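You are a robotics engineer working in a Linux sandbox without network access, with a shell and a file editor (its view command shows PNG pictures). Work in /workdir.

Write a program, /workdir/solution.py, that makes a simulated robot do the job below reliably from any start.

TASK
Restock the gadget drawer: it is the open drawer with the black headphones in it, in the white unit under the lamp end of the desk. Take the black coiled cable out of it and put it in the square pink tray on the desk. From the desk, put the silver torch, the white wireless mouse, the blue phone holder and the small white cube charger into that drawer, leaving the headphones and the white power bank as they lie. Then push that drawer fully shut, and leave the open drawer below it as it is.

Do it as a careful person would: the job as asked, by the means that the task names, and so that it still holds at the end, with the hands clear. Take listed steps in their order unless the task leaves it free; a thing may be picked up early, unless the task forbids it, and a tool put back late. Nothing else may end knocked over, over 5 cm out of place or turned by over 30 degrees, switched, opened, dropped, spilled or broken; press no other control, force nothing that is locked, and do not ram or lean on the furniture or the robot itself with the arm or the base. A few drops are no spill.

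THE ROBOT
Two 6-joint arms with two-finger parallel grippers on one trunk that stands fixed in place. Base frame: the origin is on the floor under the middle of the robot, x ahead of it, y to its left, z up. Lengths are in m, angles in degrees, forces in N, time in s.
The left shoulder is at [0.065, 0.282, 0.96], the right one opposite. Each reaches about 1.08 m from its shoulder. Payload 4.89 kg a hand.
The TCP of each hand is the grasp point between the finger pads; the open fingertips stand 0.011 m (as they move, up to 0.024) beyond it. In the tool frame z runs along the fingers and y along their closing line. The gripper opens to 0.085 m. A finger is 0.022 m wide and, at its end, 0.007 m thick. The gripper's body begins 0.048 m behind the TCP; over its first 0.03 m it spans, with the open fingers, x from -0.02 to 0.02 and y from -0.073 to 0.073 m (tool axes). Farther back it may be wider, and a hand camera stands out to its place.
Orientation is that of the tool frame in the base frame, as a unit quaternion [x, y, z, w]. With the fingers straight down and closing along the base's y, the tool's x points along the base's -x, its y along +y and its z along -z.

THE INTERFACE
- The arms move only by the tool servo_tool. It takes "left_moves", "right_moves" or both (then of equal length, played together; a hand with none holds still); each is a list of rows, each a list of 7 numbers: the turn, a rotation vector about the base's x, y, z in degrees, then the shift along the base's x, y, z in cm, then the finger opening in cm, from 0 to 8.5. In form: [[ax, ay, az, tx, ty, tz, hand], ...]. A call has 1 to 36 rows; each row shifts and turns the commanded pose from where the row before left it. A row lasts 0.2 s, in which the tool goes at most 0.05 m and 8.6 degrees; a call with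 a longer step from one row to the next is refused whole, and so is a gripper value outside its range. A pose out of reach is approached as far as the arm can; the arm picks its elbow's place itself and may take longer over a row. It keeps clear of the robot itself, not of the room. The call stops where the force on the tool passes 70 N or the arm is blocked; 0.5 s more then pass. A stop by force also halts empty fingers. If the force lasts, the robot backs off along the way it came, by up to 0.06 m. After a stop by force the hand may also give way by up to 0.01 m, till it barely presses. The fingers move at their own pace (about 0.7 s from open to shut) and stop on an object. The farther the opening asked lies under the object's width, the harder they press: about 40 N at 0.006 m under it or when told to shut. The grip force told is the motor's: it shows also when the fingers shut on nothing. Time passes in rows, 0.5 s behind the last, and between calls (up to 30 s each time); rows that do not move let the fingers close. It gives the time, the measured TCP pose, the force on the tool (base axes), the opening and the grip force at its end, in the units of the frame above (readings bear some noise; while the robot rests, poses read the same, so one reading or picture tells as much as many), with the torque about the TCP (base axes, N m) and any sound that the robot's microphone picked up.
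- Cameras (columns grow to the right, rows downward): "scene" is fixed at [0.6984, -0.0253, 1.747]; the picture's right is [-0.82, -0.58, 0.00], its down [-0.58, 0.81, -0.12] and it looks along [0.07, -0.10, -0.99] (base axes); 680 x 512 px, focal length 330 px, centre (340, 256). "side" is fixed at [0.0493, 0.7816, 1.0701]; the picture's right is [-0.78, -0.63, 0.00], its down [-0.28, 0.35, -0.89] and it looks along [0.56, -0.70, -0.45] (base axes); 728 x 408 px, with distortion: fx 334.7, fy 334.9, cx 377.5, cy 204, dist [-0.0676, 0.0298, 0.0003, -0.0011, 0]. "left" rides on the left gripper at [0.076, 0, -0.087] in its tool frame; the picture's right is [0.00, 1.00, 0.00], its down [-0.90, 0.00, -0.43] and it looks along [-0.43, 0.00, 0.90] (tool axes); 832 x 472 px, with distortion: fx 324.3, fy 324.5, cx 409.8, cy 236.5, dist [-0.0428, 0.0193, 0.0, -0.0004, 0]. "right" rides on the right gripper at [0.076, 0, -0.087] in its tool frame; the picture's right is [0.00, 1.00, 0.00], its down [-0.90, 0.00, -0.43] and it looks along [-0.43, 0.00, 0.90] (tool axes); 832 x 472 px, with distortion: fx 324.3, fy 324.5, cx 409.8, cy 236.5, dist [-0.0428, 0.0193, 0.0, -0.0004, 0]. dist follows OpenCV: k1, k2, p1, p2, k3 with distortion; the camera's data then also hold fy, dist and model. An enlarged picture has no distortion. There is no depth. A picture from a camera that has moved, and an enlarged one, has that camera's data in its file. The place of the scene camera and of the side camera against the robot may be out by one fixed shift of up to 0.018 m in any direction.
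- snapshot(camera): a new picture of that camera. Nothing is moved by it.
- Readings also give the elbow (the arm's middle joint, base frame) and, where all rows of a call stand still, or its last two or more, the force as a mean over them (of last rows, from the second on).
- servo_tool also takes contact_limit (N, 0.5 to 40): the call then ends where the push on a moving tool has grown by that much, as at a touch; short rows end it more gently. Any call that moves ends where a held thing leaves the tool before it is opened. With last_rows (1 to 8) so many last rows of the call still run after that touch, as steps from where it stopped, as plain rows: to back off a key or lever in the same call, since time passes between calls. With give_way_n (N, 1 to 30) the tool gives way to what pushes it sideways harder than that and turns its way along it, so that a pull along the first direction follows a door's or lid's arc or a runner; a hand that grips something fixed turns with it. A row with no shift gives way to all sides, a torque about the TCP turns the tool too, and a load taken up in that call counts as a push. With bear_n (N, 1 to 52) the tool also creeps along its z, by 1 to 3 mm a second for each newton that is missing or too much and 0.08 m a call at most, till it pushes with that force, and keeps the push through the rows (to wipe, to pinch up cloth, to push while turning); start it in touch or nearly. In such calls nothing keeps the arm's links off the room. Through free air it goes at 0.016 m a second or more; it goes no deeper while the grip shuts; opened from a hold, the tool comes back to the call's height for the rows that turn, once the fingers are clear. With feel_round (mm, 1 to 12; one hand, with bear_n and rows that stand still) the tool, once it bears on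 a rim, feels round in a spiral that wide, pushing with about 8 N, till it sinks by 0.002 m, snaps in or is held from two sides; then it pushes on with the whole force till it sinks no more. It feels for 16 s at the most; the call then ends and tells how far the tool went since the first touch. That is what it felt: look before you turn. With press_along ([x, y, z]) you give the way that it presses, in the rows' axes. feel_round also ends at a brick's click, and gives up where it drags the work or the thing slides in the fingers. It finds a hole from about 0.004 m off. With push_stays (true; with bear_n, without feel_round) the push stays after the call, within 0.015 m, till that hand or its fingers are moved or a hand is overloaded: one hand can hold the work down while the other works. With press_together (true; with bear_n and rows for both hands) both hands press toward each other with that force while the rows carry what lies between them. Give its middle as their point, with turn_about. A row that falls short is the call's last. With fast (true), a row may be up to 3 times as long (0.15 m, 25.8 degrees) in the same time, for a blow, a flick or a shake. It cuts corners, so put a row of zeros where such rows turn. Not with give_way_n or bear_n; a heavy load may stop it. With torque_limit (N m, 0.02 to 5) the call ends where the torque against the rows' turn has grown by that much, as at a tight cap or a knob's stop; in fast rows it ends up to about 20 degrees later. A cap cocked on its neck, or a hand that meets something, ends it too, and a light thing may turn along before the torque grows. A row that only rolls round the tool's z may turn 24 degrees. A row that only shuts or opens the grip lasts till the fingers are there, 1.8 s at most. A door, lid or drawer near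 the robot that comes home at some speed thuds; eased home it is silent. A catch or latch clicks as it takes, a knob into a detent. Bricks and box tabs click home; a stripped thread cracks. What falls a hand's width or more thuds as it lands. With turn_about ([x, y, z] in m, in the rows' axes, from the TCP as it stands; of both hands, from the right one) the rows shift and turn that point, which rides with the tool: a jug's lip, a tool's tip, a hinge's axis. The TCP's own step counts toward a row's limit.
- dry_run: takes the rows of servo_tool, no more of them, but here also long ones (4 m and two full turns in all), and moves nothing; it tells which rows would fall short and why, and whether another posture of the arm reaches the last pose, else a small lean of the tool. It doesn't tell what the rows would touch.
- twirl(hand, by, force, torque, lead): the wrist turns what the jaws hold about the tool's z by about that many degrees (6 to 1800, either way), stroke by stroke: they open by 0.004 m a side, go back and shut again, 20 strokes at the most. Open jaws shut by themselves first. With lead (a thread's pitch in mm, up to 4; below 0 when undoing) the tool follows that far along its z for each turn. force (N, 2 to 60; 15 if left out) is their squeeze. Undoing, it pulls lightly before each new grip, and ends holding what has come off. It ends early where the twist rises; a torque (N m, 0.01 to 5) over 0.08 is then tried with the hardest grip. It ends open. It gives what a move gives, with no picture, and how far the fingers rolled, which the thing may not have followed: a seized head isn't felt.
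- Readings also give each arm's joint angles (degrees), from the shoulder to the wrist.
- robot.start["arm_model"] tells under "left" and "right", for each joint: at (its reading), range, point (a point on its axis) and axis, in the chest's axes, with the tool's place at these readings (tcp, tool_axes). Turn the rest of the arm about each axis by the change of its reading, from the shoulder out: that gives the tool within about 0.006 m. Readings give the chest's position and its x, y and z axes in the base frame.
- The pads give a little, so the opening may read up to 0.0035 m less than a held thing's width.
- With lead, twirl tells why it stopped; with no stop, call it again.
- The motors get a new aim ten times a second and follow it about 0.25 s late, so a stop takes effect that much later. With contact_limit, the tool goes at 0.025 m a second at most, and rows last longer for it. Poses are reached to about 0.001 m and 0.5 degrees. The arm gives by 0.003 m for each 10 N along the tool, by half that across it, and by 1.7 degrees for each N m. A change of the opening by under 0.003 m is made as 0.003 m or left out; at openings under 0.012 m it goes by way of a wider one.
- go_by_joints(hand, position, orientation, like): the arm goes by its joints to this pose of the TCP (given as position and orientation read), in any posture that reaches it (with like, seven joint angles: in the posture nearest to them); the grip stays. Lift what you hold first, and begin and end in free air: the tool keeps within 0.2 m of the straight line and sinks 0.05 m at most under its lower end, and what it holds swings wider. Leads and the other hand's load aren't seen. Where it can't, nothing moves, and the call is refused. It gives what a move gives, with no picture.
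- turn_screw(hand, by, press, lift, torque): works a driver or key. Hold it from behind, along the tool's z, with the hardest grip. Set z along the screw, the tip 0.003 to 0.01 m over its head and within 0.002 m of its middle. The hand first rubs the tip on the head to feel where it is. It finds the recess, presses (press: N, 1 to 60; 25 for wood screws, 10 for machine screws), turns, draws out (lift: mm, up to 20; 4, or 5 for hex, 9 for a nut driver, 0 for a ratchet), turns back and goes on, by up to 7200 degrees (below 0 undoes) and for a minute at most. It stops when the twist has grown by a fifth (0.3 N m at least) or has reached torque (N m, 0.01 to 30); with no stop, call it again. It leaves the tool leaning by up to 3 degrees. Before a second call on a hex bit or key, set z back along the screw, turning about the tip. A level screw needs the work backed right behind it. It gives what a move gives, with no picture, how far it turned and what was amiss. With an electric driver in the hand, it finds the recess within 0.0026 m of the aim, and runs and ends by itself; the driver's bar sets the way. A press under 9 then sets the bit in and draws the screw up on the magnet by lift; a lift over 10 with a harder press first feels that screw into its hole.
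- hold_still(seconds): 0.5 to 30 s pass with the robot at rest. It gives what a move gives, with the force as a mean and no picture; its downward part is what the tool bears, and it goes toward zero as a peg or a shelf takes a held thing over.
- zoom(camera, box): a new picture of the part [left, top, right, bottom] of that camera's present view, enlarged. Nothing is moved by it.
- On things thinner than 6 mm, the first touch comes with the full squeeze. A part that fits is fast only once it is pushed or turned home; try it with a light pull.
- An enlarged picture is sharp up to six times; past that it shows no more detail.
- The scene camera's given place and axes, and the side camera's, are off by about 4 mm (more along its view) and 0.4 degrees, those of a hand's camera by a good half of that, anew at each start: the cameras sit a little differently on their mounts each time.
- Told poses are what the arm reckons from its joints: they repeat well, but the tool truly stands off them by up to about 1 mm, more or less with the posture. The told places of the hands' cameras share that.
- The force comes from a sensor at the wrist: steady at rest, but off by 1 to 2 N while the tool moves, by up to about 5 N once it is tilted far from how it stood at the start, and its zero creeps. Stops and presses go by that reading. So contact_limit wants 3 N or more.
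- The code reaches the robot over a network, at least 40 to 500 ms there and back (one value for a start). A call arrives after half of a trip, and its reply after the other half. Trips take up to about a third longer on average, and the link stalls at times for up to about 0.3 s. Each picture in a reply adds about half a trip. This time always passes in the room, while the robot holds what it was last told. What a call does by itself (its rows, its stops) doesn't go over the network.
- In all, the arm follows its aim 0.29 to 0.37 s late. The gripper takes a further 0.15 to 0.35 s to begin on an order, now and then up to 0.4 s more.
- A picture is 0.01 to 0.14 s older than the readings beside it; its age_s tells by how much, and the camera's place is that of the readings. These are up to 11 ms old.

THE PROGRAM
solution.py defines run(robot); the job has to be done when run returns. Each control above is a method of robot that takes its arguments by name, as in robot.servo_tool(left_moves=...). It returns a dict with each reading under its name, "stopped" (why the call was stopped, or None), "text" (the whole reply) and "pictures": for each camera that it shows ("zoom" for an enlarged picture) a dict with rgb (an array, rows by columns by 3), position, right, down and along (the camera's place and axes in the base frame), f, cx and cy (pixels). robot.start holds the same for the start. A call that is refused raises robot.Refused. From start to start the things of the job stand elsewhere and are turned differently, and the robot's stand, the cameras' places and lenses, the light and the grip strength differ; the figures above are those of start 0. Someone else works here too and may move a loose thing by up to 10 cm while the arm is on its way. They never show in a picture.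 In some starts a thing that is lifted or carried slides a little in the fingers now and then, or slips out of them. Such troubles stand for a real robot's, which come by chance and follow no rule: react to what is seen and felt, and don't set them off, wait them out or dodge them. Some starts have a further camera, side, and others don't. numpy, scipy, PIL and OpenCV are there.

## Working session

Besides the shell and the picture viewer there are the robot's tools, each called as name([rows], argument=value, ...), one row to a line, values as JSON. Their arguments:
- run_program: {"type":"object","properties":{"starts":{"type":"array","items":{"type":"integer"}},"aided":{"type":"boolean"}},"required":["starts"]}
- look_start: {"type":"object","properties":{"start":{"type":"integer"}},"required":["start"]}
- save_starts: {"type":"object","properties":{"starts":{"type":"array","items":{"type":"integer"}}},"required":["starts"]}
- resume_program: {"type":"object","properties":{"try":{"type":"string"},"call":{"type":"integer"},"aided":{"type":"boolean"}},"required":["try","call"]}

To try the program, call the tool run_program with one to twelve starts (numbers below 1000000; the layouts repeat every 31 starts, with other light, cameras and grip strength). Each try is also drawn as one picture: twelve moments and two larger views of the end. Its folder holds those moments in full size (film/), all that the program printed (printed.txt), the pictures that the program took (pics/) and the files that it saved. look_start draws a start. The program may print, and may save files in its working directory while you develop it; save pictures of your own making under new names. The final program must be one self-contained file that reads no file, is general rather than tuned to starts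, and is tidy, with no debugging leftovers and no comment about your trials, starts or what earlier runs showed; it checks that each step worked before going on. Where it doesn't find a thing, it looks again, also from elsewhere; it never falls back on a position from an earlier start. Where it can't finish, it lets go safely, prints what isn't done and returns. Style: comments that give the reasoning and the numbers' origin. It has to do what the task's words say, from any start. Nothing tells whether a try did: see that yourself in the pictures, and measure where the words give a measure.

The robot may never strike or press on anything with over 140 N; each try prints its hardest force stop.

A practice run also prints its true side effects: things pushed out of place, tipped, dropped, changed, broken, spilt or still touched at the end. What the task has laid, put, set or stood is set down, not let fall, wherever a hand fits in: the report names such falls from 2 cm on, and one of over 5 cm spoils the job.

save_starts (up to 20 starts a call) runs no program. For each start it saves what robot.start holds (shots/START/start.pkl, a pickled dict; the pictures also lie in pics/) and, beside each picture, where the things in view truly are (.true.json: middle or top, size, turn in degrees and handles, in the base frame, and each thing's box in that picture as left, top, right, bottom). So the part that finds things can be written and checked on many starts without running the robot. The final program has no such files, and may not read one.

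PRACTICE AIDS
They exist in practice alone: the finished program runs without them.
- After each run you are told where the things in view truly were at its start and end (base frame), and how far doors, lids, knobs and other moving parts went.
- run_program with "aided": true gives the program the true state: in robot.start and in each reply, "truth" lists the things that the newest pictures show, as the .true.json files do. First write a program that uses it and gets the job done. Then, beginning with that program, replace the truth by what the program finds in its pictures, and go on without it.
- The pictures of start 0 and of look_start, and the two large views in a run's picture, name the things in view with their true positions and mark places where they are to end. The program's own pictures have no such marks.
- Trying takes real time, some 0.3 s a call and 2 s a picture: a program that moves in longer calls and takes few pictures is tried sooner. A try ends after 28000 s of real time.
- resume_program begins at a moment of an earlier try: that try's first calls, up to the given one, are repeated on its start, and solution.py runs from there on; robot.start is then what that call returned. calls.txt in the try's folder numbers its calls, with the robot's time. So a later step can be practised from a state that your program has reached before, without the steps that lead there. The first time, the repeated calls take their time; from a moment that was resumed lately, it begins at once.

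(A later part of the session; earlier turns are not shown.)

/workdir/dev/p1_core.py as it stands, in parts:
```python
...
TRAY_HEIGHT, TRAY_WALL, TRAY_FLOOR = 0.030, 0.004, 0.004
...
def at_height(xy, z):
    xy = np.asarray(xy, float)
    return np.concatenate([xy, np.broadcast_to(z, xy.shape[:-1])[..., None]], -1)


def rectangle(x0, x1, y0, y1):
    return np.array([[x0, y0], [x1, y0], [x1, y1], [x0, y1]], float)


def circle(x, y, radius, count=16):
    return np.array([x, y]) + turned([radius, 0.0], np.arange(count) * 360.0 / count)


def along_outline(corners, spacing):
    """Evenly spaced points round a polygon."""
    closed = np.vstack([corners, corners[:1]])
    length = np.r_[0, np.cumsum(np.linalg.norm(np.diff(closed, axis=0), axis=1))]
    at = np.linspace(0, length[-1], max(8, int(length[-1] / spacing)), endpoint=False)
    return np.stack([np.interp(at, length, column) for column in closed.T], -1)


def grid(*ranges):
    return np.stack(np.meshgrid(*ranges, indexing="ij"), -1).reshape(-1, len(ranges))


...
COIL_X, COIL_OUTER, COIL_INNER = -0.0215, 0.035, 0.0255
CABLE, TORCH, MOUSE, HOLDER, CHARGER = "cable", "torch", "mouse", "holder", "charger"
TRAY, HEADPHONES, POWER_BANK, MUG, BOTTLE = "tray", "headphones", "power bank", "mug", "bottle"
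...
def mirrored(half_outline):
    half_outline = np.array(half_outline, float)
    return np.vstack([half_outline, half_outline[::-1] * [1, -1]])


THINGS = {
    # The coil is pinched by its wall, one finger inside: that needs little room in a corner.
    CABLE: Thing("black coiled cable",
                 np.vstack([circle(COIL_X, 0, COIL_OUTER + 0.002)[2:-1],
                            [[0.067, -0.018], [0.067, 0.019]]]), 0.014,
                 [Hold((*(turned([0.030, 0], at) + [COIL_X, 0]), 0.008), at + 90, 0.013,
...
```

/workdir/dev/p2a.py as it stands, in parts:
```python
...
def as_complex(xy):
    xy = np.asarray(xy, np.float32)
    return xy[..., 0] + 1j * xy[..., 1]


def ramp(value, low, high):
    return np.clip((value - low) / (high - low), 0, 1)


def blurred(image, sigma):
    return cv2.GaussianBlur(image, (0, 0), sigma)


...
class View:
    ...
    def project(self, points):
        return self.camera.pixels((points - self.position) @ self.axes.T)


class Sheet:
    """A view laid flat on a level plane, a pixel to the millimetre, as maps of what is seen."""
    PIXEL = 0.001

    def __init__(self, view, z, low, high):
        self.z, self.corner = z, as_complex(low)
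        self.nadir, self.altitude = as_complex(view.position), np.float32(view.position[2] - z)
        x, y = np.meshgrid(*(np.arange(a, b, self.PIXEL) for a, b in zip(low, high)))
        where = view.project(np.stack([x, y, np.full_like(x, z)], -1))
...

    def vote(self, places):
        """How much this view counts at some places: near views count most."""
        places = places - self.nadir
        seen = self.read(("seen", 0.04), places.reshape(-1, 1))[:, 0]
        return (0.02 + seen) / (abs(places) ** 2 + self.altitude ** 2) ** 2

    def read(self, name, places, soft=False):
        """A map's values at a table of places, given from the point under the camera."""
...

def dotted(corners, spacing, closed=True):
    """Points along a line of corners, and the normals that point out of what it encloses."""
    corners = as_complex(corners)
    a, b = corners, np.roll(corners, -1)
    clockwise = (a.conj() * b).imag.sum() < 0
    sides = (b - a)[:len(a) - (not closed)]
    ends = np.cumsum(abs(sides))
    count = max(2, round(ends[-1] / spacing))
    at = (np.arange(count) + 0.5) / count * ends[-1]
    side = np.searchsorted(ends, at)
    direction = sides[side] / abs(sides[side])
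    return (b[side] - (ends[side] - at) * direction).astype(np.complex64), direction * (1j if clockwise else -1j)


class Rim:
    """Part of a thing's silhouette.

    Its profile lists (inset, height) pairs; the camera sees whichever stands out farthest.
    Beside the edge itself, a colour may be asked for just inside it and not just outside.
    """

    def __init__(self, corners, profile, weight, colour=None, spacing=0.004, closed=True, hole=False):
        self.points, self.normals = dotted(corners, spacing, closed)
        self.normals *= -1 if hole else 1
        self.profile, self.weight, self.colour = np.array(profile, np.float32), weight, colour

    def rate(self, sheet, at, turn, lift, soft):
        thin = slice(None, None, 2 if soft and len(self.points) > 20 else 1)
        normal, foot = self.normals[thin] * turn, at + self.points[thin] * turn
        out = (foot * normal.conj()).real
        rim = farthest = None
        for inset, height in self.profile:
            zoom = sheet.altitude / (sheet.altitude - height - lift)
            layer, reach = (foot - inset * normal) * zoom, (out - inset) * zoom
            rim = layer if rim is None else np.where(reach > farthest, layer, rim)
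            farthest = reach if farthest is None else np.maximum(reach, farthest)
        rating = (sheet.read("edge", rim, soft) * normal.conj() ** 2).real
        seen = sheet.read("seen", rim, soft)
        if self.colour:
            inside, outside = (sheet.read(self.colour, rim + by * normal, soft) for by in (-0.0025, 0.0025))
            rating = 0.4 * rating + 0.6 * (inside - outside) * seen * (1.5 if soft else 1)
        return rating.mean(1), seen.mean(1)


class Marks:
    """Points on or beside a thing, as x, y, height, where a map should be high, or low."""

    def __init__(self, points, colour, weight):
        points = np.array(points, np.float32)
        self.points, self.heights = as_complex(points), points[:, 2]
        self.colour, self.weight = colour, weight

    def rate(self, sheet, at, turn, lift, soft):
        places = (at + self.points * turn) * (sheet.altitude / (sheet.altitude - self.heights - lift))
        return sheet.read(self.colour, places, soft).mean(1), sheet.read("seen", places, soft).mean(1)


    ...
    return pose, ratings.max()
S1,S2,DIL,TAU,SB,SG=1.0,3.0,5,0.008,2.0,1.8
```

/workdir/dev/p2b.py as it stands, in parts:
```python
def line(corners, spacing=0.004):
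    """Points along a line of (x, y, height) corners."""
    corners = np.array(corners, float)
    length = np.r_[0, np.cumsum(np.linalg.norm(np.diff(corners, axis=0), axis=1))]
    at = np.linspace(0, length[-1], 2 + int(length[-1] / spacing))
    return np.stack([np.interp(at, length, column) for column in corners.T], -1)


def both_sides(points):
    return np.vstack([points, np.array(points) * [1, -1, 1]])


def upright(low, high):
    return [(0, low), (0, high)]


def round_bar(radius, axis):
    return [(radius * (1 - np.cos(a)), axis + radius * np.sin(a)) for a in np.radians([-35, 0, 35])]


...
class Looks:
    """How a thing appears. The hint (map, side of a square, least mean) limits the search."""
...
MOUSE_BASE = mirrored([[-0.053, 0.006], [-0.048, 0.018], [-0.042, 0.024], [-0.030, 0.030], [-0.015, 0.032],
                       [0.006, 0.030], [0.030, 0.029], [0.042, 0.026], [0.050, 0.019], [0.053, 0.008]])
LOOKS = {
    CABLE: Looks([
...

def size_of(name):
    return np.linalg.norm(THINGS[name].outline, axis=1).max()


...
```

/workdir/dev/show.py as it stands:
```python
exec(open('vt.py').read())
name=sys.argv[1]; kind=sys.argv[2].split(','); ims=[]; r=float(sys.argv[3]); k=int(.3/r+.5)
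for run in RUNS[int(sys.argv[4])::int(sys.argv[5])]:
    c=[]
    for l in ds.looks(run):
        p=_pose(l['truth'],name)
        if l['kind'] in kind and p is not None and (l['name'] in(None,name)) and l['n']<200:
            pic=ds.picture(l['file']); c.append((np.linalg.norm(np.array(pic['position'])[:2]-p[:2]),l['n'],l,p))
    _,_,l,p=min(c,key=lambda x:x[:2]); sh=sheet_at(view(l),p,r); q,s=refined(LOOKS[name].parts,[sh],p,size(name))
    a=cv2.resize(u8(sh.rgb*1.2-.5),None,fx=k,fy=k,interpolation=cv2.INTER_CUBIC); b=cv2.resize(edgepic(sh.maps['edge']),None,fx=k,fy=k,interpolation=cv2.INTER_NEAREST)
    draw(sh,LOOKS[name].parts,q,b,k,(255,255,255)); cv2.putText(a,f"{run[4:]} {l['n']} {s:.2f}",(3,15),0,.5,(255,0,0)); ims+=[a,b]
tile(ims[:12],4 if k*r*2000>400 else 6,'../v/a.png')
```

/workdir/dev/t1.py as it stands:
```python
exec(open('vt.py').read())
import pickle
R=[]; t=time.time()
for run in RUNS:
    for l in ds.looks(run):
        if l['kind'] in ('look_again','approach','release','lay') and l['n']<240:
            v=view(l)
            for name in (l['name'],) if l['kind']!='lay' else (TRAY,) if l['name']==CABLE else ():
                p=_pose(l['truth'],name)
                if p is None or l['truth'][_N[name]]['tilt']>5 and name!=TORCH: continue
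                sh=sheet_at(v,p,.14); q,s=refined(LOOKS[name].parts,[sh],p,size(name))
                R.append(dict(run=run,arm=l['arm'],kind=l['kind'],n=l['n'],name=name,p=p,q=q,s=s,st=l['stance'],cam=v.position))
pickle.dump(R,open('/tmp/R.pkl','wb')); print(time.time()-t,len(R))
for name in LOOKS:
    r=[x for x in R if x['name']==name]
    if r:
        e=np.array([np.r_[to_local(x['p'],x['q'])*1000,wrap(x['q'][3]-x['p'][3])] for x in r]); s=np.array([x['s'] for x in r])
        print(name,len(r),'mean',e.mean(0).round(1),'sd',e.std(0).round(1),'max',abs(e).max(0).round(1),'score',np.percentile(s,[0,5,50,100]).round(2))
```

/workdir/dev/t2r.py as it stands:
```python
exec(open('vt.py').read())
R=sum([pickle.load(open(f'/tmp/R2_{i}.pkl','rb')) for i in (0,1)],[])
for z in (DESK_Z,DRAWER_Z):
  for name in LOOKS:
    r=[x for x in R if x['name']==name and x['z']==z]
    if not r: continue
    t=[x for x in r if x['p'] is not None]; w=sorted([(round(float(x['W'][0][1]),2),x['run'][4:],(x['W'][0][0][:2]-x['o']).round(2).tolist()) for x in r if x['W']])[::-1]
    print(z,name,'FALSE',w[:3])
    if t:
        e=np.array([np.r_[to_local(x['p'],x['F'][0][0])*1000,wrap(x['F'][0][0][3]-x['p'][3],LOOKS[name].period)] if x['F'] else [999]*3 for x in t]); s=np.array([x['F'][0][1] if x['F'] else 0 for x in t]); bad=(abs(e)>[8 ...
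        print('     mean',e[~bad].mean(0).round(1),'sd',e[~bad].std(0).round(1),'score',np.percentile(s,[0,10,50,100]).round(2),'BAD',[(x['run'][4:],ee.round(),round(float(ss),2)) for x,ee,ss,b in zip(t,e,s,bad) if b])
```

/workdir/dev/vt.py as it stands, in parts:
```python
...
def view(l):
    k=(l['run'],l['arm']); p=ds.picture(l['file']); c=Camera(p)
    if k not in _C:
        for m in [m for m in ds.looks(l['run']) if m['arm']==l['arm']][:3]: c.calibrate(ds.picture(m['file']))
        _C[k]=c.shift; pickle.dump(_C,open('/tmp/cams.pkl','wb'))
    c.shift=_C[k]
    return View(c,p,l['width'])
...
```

View /workdir/v/a.png

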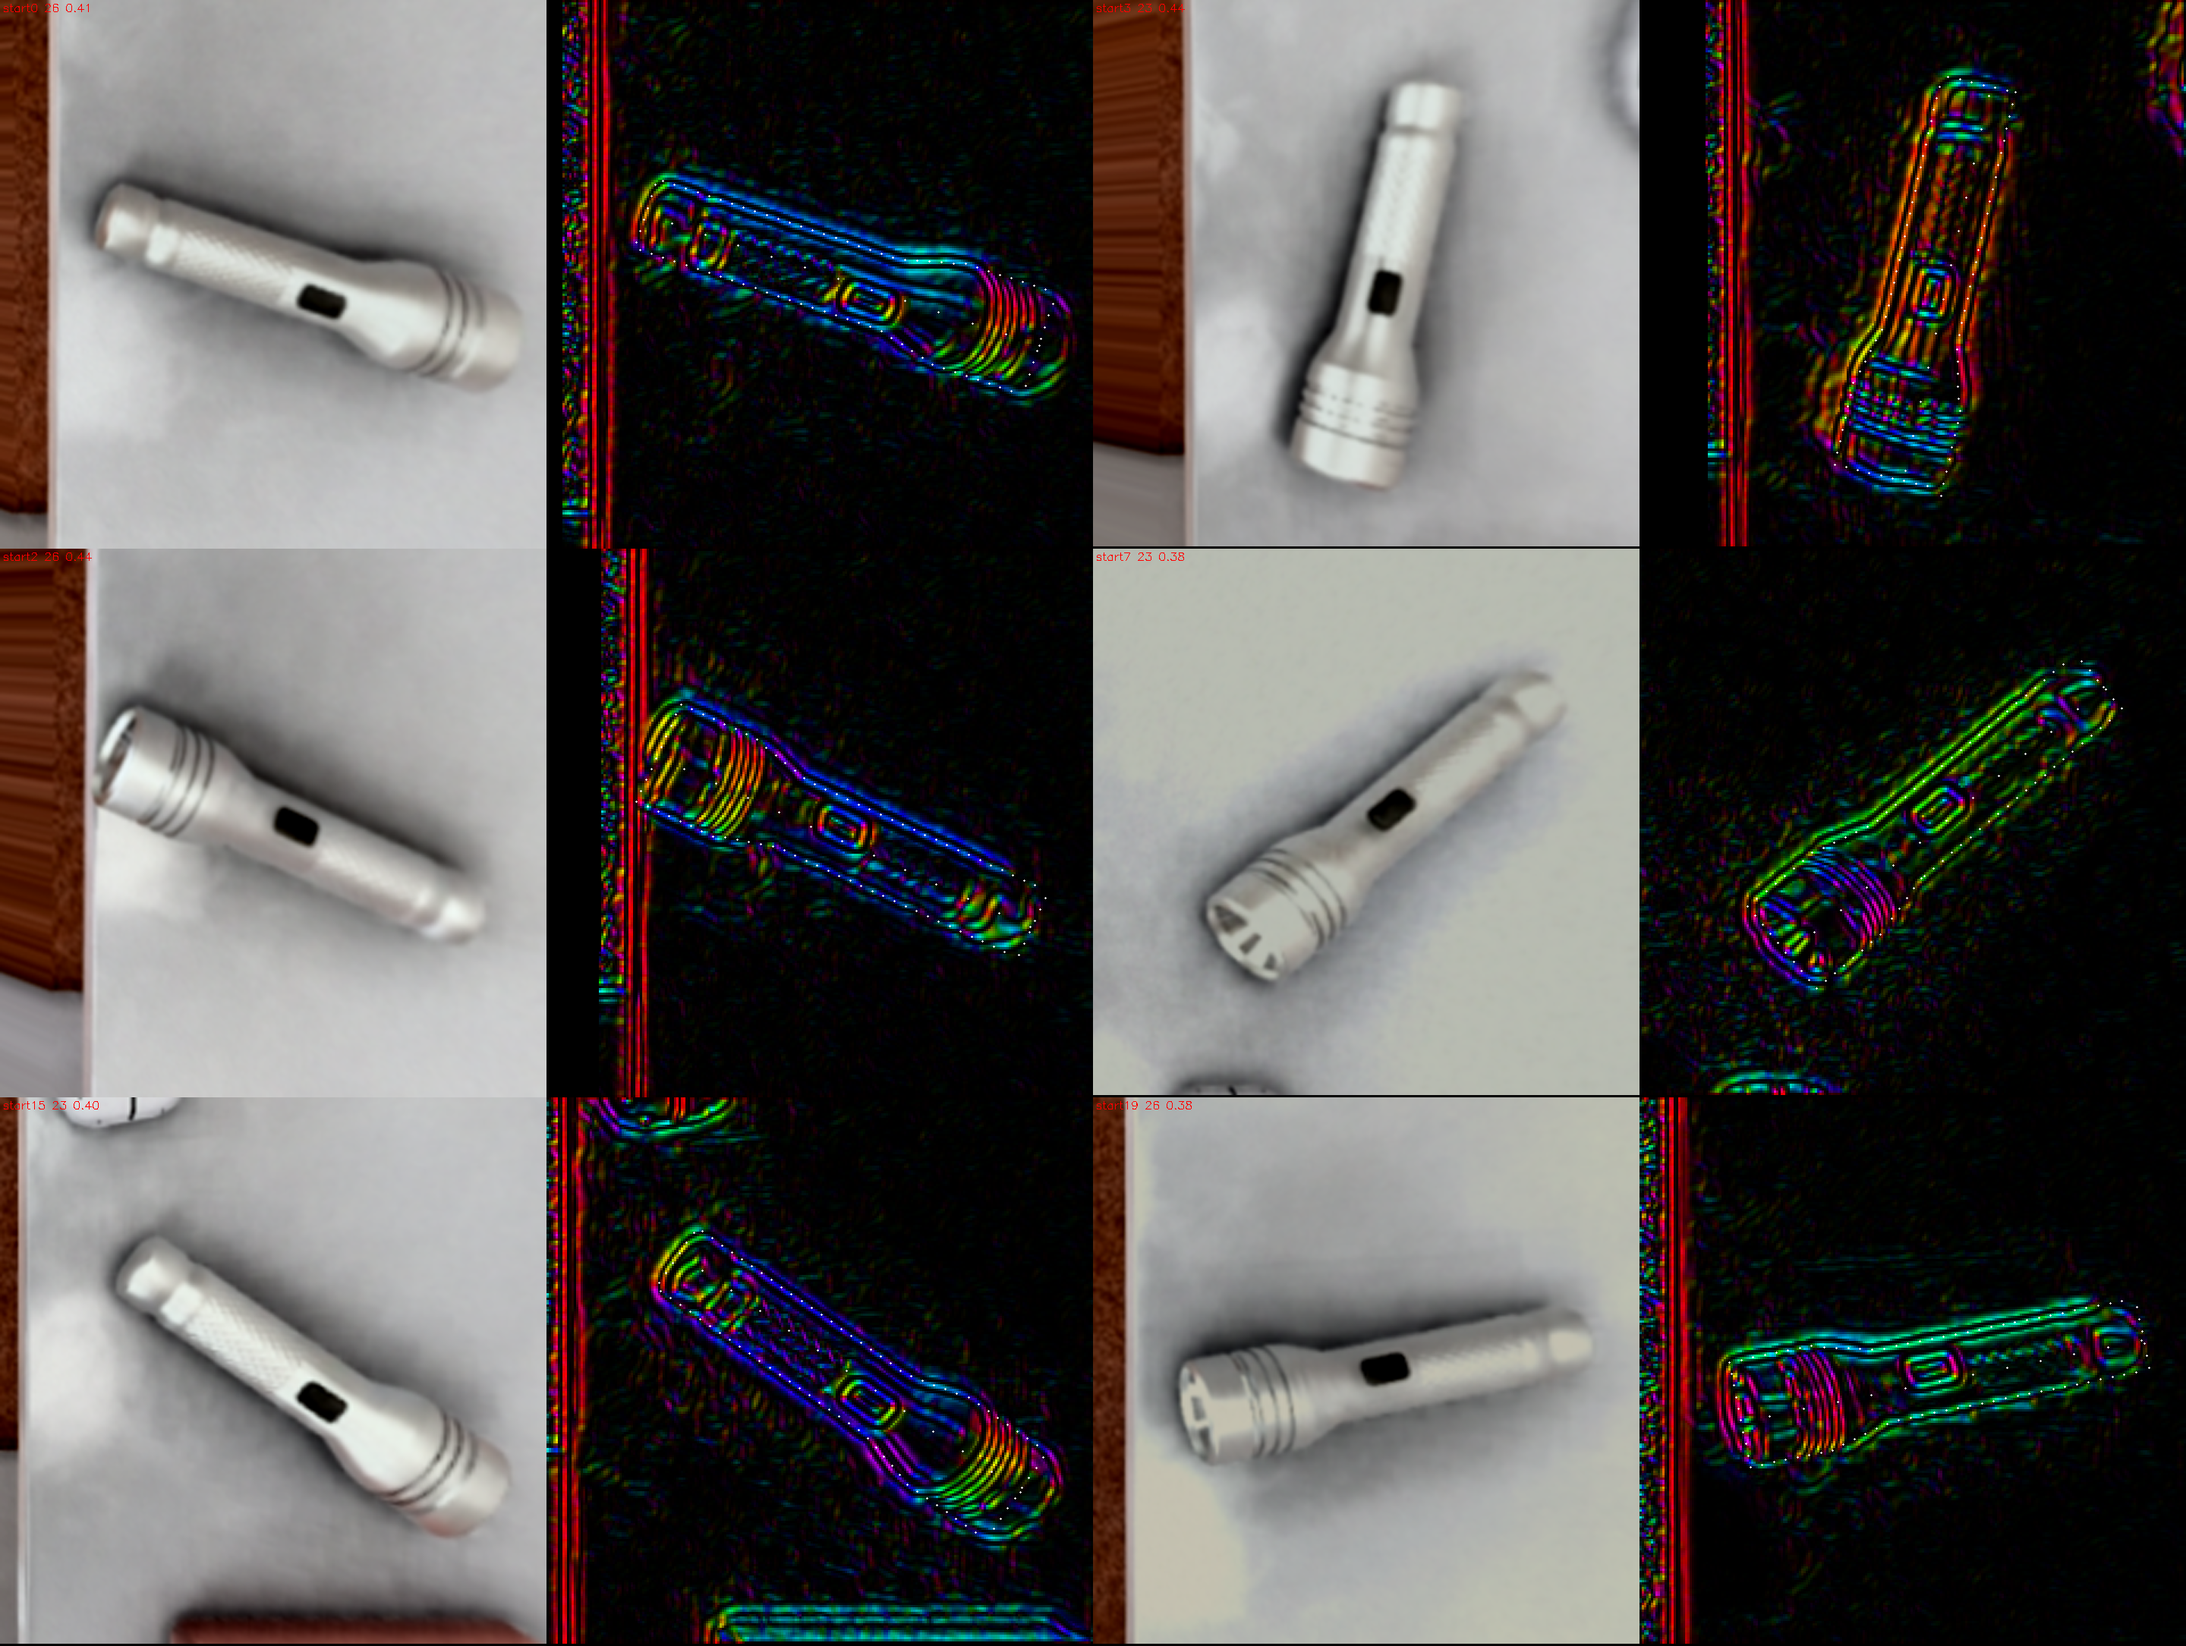

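```bash
cd /workdir/dev; python3 - <<'E'
s=open('p2a.py').read()
a=s.index('class Sheet:'); b=s.index('    def vote(')
s=s[:a]+'''def sharp_slope(layer, faint):
    """Direction of rise at sharp edges, about 1 long wherever the rise is well over faint.

    White things on white have no strong edges, so any clear one counts in full. What a coarser
    slope explains is taken off: that is the soft shadow round every thing.
    """
    fine, coarse = ((cv2.Sobel(smooth, -1, 1, 0) + 1j * cv2.Sobel(smooth, -1, 0, 1)) / 8
                    for smooth in (blurred(layer, S1), blurred(layer, S2)))
    size = abs(fine) + 1e-6
    sharp = np.maximum(0, size - KC * abs(coarse))
    return fine / size * sharp ** 2 / (cv2.dilate(sharp, np.ones((DIL, DIL))) ** 2 + faint ** 2)


class Sheet:
    """A view laid flat on a level plane, a pixel to the millimetre, as maps of what is seen."""
    PIXEL = 0.001

    def __init__(self, view, z, low, high):
        self.z, self.corner = z, as_complex(low)
        self.nadir, self.altitude = as_complex(view.position), np.float32(view.position[2] - z)
        x, y = np.meshgrid(*(np.arange(a, b, self.PIXEL) for a, b in zip(low, high)))
        where = view.project(np.stack([x, y, np.full_like(x, z)], -1))
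        rgb = cv2.remap(view.rgb, where, None, cv2.INTER_LINEAR, borderMode=cv2.BORDER_REPLICATE)
        seen = cv2.erode(cv2.remap(view.unhidden, where, None, cv2.INTER_NEAREST), np.ones((5, 5)))
        grey = rgb.mean(2)
        brighter, warmer = sharp_slope(grey, TAU), sharp_slope(rgb[..., 0] - rgb[..., 2], 2 * TAU)
        around = cv2.morphologyEx(grey, cv2.MORPH_CLOSE, np.ones((9, 9)))
        red, green, blue = cv2.split(blurred(rgb, 0.8))
        top = np.maximum(np.maximum(red, green), blue)
        scale = top + 0.1
        self.rgb = rgb
        self.maps = {name: layer * seen for name, layer in dict(
            seen=1, brighter=brighter, darker=-brighter, warmer=warmer, cooler=-warmer,
            busy=ramp(cv2.dilate(abs(brighter), np.ones((3, 3))), 0.4, 0.8),
            seam=blurred(ramp(1 - grey / (around + 0.01), 0.06, 0.25), 0.7),
            dark=ramp(top, 0.62, 0.42),
            tint=ramp((top - np.minimum(np.minimum(red, green), blue)) / scale, 0.09, 0.17),
            blue=ramp((blue - red) / scale, 0.2, 0.35),
            pink=ramp((red - green) / scale, 0.07, 0.16),
            green=ramp((green - np.maximum(red, blue)) / scale, 0.06, 0.16)).items()}

    def map(self, name, soft=False):
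        """The soft maps let a rough search, in steps of some millimetres, still find things."""
        key = (name, soft) if soft else name
        if key not in self.maps:
            layer = self.maps[key[0]]
            if not soft:
                self.maps[key] = cv2.blur(layer, (int(name[1] / self.PIXEL),) * 2)
            elif np.iscomplexobj(layer):
                self.maps[key] = SG * (blurred(layer.real, SB) + 1j * blurred(layer.imag, SB))
            else:
                self.maps[key] = blurred(layer, SB) * (1.4 if name == "seam" else 1)
        return self.maps[key]

'''+s[b:]
a=s.index('class Rim:'); b=s.index('class Marks:')
s=s[:a]+'''class Rim:
    """Part of a thing's silhouette, and how the picture changes in crossing it inward.

    Its profile lists (inset, height) pairs; the camera sees whichever stands out farthest.
    """

    def __init__(self, corners, profile, change, weight, spacing=0.005, closed=True):
        self.points, self.normals = dotted(corners, spacing, closed)
        self.profile, self.change, self.weight = np.array(profile, np.float32), change, weight

    def rate(self, sheet, at, turn, lift, soft):
        thin = slice(None, None, 2 if soft and len(self.points) > 16 else 1)
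        normal, foot = self.normals[thin] * turn, at + self.points[thin] * turn
        out = (foot * normal.conj()).real
        rim = farthest = None
        for inset, height in self.profile:
            zoom = sheet.altitude / (sheet.altitude - height - lift)
            layer, reach = (foot - inset * normal) * zoom, (out - inset) * zoom
            rim = layer if rim is None else np.where(reach > farthest, layer, rim)
            farthest = reach if farthest is None else np.maximum(reach, farthest)
        rating = -(sheet.read(self.change, rim, soft) * normal.conj()).real
        return rating.mean(1), sheet.read("seen", rim, soft).mean(1)


'''+s[b:]
a=s.index('def dotted'); b=s.index('class Rim:')
s=s[:a]+'''def dotted(corners, spacing, closed):
    """Points along a line of corners, and the normals on its right: outward, if it runs anticlockwise."""
    corners = as_complex(corners)
    starts = corners if closed else corners[:-1]
    sides = np.roll(corners, -1)[:len(starts)] - starts
    ends = np.cumsum(abs(sides))
    count = max(2, round(ends[-1] / spacing))
    at = (np.arange(count, dtype=np.float32) + 0.5) / count * ends[-1]
    side = np.searchsorted(ends, at)
    direction = sides[side] / abs(sides[side])
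    return (starts + sides)[side] - (ends[side] - at) * direction, -1j * direction


'''+s[b:]
s=s.replace("S1,S2,DIL,TAU,SB,SG=1.0,3.0,5,0.008,2.0,1.8","import os;S1,S2,KC,DIL,TAU,SB,SG=eval(os.environ.get('P','1.0,3.5,0.8,5,0.004,2.0,2.0'))")
open('p2a.py','w').write(s)
s=open('p1_core.py').read()
s=s.replace('''    half_outline = np.array(half_outline, float)
    return np.vstack([half_outline, half_outline[::-1] * [1, -1]])''','''    """A whole outline, anticlockwise, from its left half listed from back to front."""
    half_outline = np.array(half_outline, float)
    return np.vstack([half_outline * [1, -1], half_outline[::-1]])''')
open('p1_core.py','w').write(s)
s=open('p2b.py').read()
a=s.index('LOOKS = {'); b=s.index('def size_of')
s=s[:a]+'''TORCH_SIDE = np.array([[-0.081, -0.015], [0.022, -0.015], [0.046, -0.021], [0.081, -0.022]])
LOOKS = {
    CABLE: Looks([
        Rim(circle(COIL_X, 0, COIL_OUTER, 32), upright(0.003, 0.011), "darker", 0.3, 0.007),
        Rim(circle(COIL_X, 0, COIL_INNER, 32)[::-1], upright(0.003, 0.011), "darker", 0.25, 0.007),
        Rim(rectangle(0.031, 0.055, 0.0055, 0.0175), upright(0.002, 0.008), "darker", 0.15, 0.006),
        Rim(rectangle(0.031, 0.055, -0.0165, -0.0085), upright(0.002, 0.007), "darker", 0.15, 0.006),
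        Marks(at_height(circle(COIL_X, 0, 0.030, 8), 0.008), "dark", 0.1),
        Marks(grid([0.037, 0.049], [0.0115, -0.0125], [0.006]), "dark", 0.15)],
        ("dark", 0.04, 0.06), 0.25),
    TORCH: Looks([
        Rim(TORCH_SIDE, round_bar(0.016, 0.022), "brighter", 0.35, closed=False),
        Rim(TORCH_SIDE[::-1] * [1, -1], round_bar(0.016, 0.022), "brighter", 0.35, closed=False),
        Rim([(-0.083, 0.009), (-0.083, -0.009)], upright(0.009, 0.035), "brighter", 0.08, closed=False),
        Rim([(0.083, -0.013), (0.083, 0.013)], upright(0.002, 0.042), "brighter", 0.08, closed=False),
        Marks(grid([0.052, 0.057, 0.062], [-0.009, 0.009], [0.042]), "busy", 0.1),
        Marks([(0.005, 0, 0.038), (0.016, 0, 0.038)], "dark", 0.1),
        Marks(line([(-0.075, 0, 0.037), (0.075, 0, 0.04)], 0.02), "tint", -0.6)],
        ("busy", 0.04, 0.1), 0.25),
    MOUSE: Looks([
        Rim(MOUSE_BASE, [(0, 0.004), (0, 0.010), (0.006, 0.022)], "brighter", 0.2, 0.007),
        Marks(both_sides(np.vstack([
            line([(-0.034, 0.0255, 0.020), (-0.018, 0.0285, 0.023), (0.007, 0.026, 0.022)], 0.008),
            line([(-0.043, 0.003, 0.022), (-0.041, 0.010, 0.022), (-0.030, 0.020, 0.026)], 0.008),
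            line([(0.013, 0.0225, 0.024), (0.036, 0.022, 0.018)], 0.008)])), "seam", 0.4),
        Marks(both_sides(line([(-0.005, 0.001, 0.034), (0.0, 0.0045, 0.034), (0.018, 0.0065, 0.030),
                               (0.036, 0.0055, 0.022)], 0.008)), "seam", 0.25),
        Marks([(0.004, 0, 0.034), (0.010, 0, 0.032), (0.023, 0, 0.030), (0.032, 0, 0.026),
               (0.040, 0, 0.021), (0.048, 0, 0.016)], "seam", 0.25),
        Marks(both_sides(line([(-0.034, 0.005, 0.030), (-0.018, 0.010, 0.034), (0.0, 0.014, 0.031),
                               (0.040, 0.014, 0.019)], 0.01)), "seam", -0.6),
        Marks(both_sides(line([(-0.034, 0.005, 0.030), (-0.018, 0.010, 0.034), (0.0, 0.014, 0.031),
                               (0.040, 0.014, 0.019)], 0.01)), "dark", -1.0),
        Marks(grid([-0.03, 0, 0.03], [-0.014, 0.014], [0.028]), "tint", -0.6)],
        ("seam", 0.04, 0.08), 0.3),
    HOLDER: Looks([Rim(THINGS[HOLDER].outline, upright(0, 0.023), "cooler", 0.7),
                   Marks(grid([-0.018, 0, 0.018], [-0.012, 0.012], [0.012]), "blue", 0.3)],
                  ("blue", 0.02, 0.4), 0.3, 180),
    CHARGER: Looks([
        Rim(rectangle(-0.0075, 0.0225, -0.014, 0.014), upright(0.002, 0.024), "brighter", 0.9, 0.003),
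        Rim(rectangle(-0.021, -0.009, -0.0085, -0.005), [(0, 0.014)], "brighter", 0.1, 0.002),
        Rim(rectangle(-0.021, -0.009, 0.005, 0.0085), [(0, 0.014)], "brighter", 0.1, 0.002),
        Marks(grid([0.0, 0.015], [-0.007, 0.007], [0.026]), "tint", -0.6),
        Marks(grid([0.0, 0.015], [-0.007, 0.007], [0.026]), "dark", -0.6),
        Marks(grid([0.0, 0.015], [-0.007, 0.007], [0.026]), "seam", -0.3)],
        ("busy", 0.05, 0.05), 0.25),
    TRAY: Looks([Rim(THINGS[TRAY].outline, [(0.004, 0), (0, TRAY_HEIGHT)], "warmer", 0.8, 0.008),
                 Marks(at_height(along_outline(THINGS[TRAY].outline * 0.85, 0.04), 0.015), "pink", 0.2)],
                ("pink", 0.11, 0.5), 0.3, 180),
    POWER_BANK: Looks([Rim(THINGS[POWER_BANK].outline, upright(0.003, 0.013), "brighter", 1.0, 0.007),
                       Marks(grid([-0.05, 0, 0.05], [-0.02, 0.02], [0.016]), "busy", -0.3)],
                      ("busy", 0.09, 0.03), 0.2, 180),
}


'''+s[b:]
open('p2b.py','w').write(s)
E
sed -i "s/sh.maps\['edge'\]/sh.maps['brighter']/" show.py; python3 show.py torch survey_desk .12 0 4; export OMP_NUM_THREADS=1 OPENBLAS_NUM_THREADS=1; time (python3 t2.py 0 & python3 t2.py 1; wait); python3 t2r.py; python3 t1.py
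```

```text
{'cable': 0.44, 'torch': 4.21, 'mouse': 0.75, 'holder': 0.07, 'charger': 1.39, 'tray': 0.46, 'power bank': 0.21, 'sheet': 0.86}
{'cable': 0.43, 'torch': 4.25, 'mouse': 0.78, 'holder': 0.07, 'charger': 1.42, 'tray': 0.49, 'power bank': 0.21, 'sheet': 0.94}
0.734 cable FALSE [(0.25, 'start6', [1.05, 0.06]), (0.25, 'start11', [1.06, 0.07]), (0.24, 'start20', [1.06, 0.07])]
0.734 torch FALSE [(0.33, 'start8', [0.75, -0.51]), (0.29, 'start20', [1.06, -0.5]), (0.28, 'start10', [0.75, -0.24])]
     mean [-1.1 -0.8  0.9] sd [1.2 1.4 1.7] score [0.17 0.21 0.27 0.47] BAD [('start0', array([179., -79.,  66.]), 0.19), ('start11', array([174., 116., 155.]), 0.21), ('start2', array([-168.,  153., -115.]), 0.24), ('start5', array([-282.,  159.,  -49.]), 0.21), ('start15', array([-134.,  -18., -125.]), 0.27), ('start1', array([ 164., -182.,  -60.]), 0.28), ('start2', array([-166.,  153., -115.]), 0.23), ('start10', array([ 201., -105.,  118.]), 0.28), ('start4', array([ 602., -640., -129.]), 0.17), ('start2', array([-174.,  132., -118.]), 0.23)]
0.734 mouse FALSE [(0.41, 'start15', [0.78, -0.37]), (0.36, 'start17', [0.78, -0.2]), (0.35, 'start7', [0.81, -0.24])]
     mean [ 0.   0.  -0.1] sd [0.8 0.8 0.5] score [0.5  0.54 0.7  0.77] BAD []
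0.734 holder FALSE [(0.22, 'start2', [0.79, 0.01]), (0.2, 'start2', [0.8, 0.01]), (0.19, 'start17', [0.82, 0.08])]
     mean [ 0.1 -0.1 -0.5] sd [0.7 0.9 0.5] score [0.7  0.73 0.78 0.82] BAD []
0.734 charger FALSE [(0.33, 'start21', [1.05, -0.45]), (0.28, 'start16', [0.82, 0.34]), (0.26, 'start12', [0.77, -0.56])]
     mean [ 0.1 -0.6 -0.2] sd [1.2 0.8 1. ] score [0.2  0.39 0.51 0.64] BAD [('start0', array([  15.,    0., -179.]), 0.59), ('start3', array([-255., -268.,  -51.]), 0.2), ('start5', array([ 15.,   1., 179.]), 0.47), ('start9', array([  15.,    0., -178.]), 0.29), ('start19', array([ 14.,   0., 178.]), 0.48), ('start12', array([  15.,    1., -180.]), 0.53), ('start4', array([  14.,   -1., -179.]), 0.53)]
0.734 tray FALSE [(0.37, 'start9', [0.84, -0.07]), (0.36, 'start8', [0.84, -0.07]), (0.35, 'start14', [0.84, -0.07])]
     mean [-1.8 -0.4  0. ] sd [0.9 0.7 0.1] score [0.58 0.63 0.68 0.72] BAD []
0.287 cable FALSE [(0.53, 'start13', [0.39, 0.37]), (0.5, 'start21', [0.48, 0.35]), (0.5, 'start20', [0.54, 0.26])]
     mean [1.7 0.4 0.3] sd [1.  1.  0.4] score [0.67 0.69 0.75 0.82] BAD []
0.287 torch FALSE [(0.38, 'start11', [0.39, 0.13]), (0.36, 'start6', [0.39, 0.13]), (0.35, 'start2', [0.38, 0.13])]
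0.287 mouse FALSE [(0.41, 'start15', [0.48, 0.34]), (0.39, 'start3', [0.53, 0.34]), (0.39, 'start18', [0.48, 0.36])]
0.287 holder FALSE []
0.287 charger FALSE [(0.36, 'start18', [0.47, 0.34]), (0.36, 'start13', [0.42, 0.35]), (0.36, 'start11', [0.39, 0.3])]
0.287 power bank FALSE [(0.47, 'start13', [0.43, 0.17]), (0.41, 'start14', [0.43, 0.17]), (0.35, 'start3', [0.46, 0.24])]
     mean [-0.3 -0.3  0.2] sd [1.1 0.5 0.2] score [0.23 0.26 0.34 0.62] BAD [('start3', array([-9., 74., -0.]), 0.35), ('start11', array([-31.,  74.,   0.]), 0.34), ('start2', array([146., -32.,  -2.]), 0.26), ('start5', array([143., -31.,  -3.]), 0.25), ('start9', array([-41., 108.,  88.]), 0.32), ('start15', array([-4., 73.,  0.]), 0.35), ('start17', array([-33.,  75.,  -1.]), 0.3), ('start19', array([145., -27.,  -2.]), 0.23), ('start20', array([-31.,  73.,  -0.]), 0.3), ('start2', array([-24., 186.,  -3.]), 0.27), ('start10', array([-25., 185.,  -2.]), 0.33), ('start12', array([ -2., -24.,  -3.]), 0.29), ('start6', array([-30., 109.,  86.]), 0.26), ('start8', array([-34.,  -1.,  -0.]), 0.4), ('start16', array([-41., 108., -87.]), 0.27), ('start2', array([145., -31.,  -3.]), 0.26)]
23.77225136756897 504
cable 79 mean [2.1 0.2 0.3] sd [1.6 0.8 1. ] max [8.  3.1 3.3] score [0.35 0.51 0.64 0.76]
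torch 145 mean [-0.1 -0.   0.7] sd [2.6 1.4 1.2] max [5.8 4.7 4.6] score [0.19 0.29 0.42 0.58]
mouse 114 mean [-0.1  0.  -0.1] sd [0.9 0.7 0.5] max [2.2 2.  1.5] score [0.6  0.69 0.76 0.83]
holder 65 mean [-0.1  0.1 -0.1] sd [1.  0.7 0.6] max [3.  2.  1.9] score [0.65 0.74 0.81 0.84]
charger 77 mean [ 0.1 -0.2  0.3] sd [1.1 0.8 1.1] max [4.5 2.  6.5] score [0.25 0.4  0.61 0.74]
tray 24 mean [-0.8  0.3  0. ] sd [2.3 1.2 0.2] max [10.   2.5  0.6] score [0.42 0.44 0.59 0.78]
real	2m55.245s
user	5m38.666s
sys	0m1.225s
```

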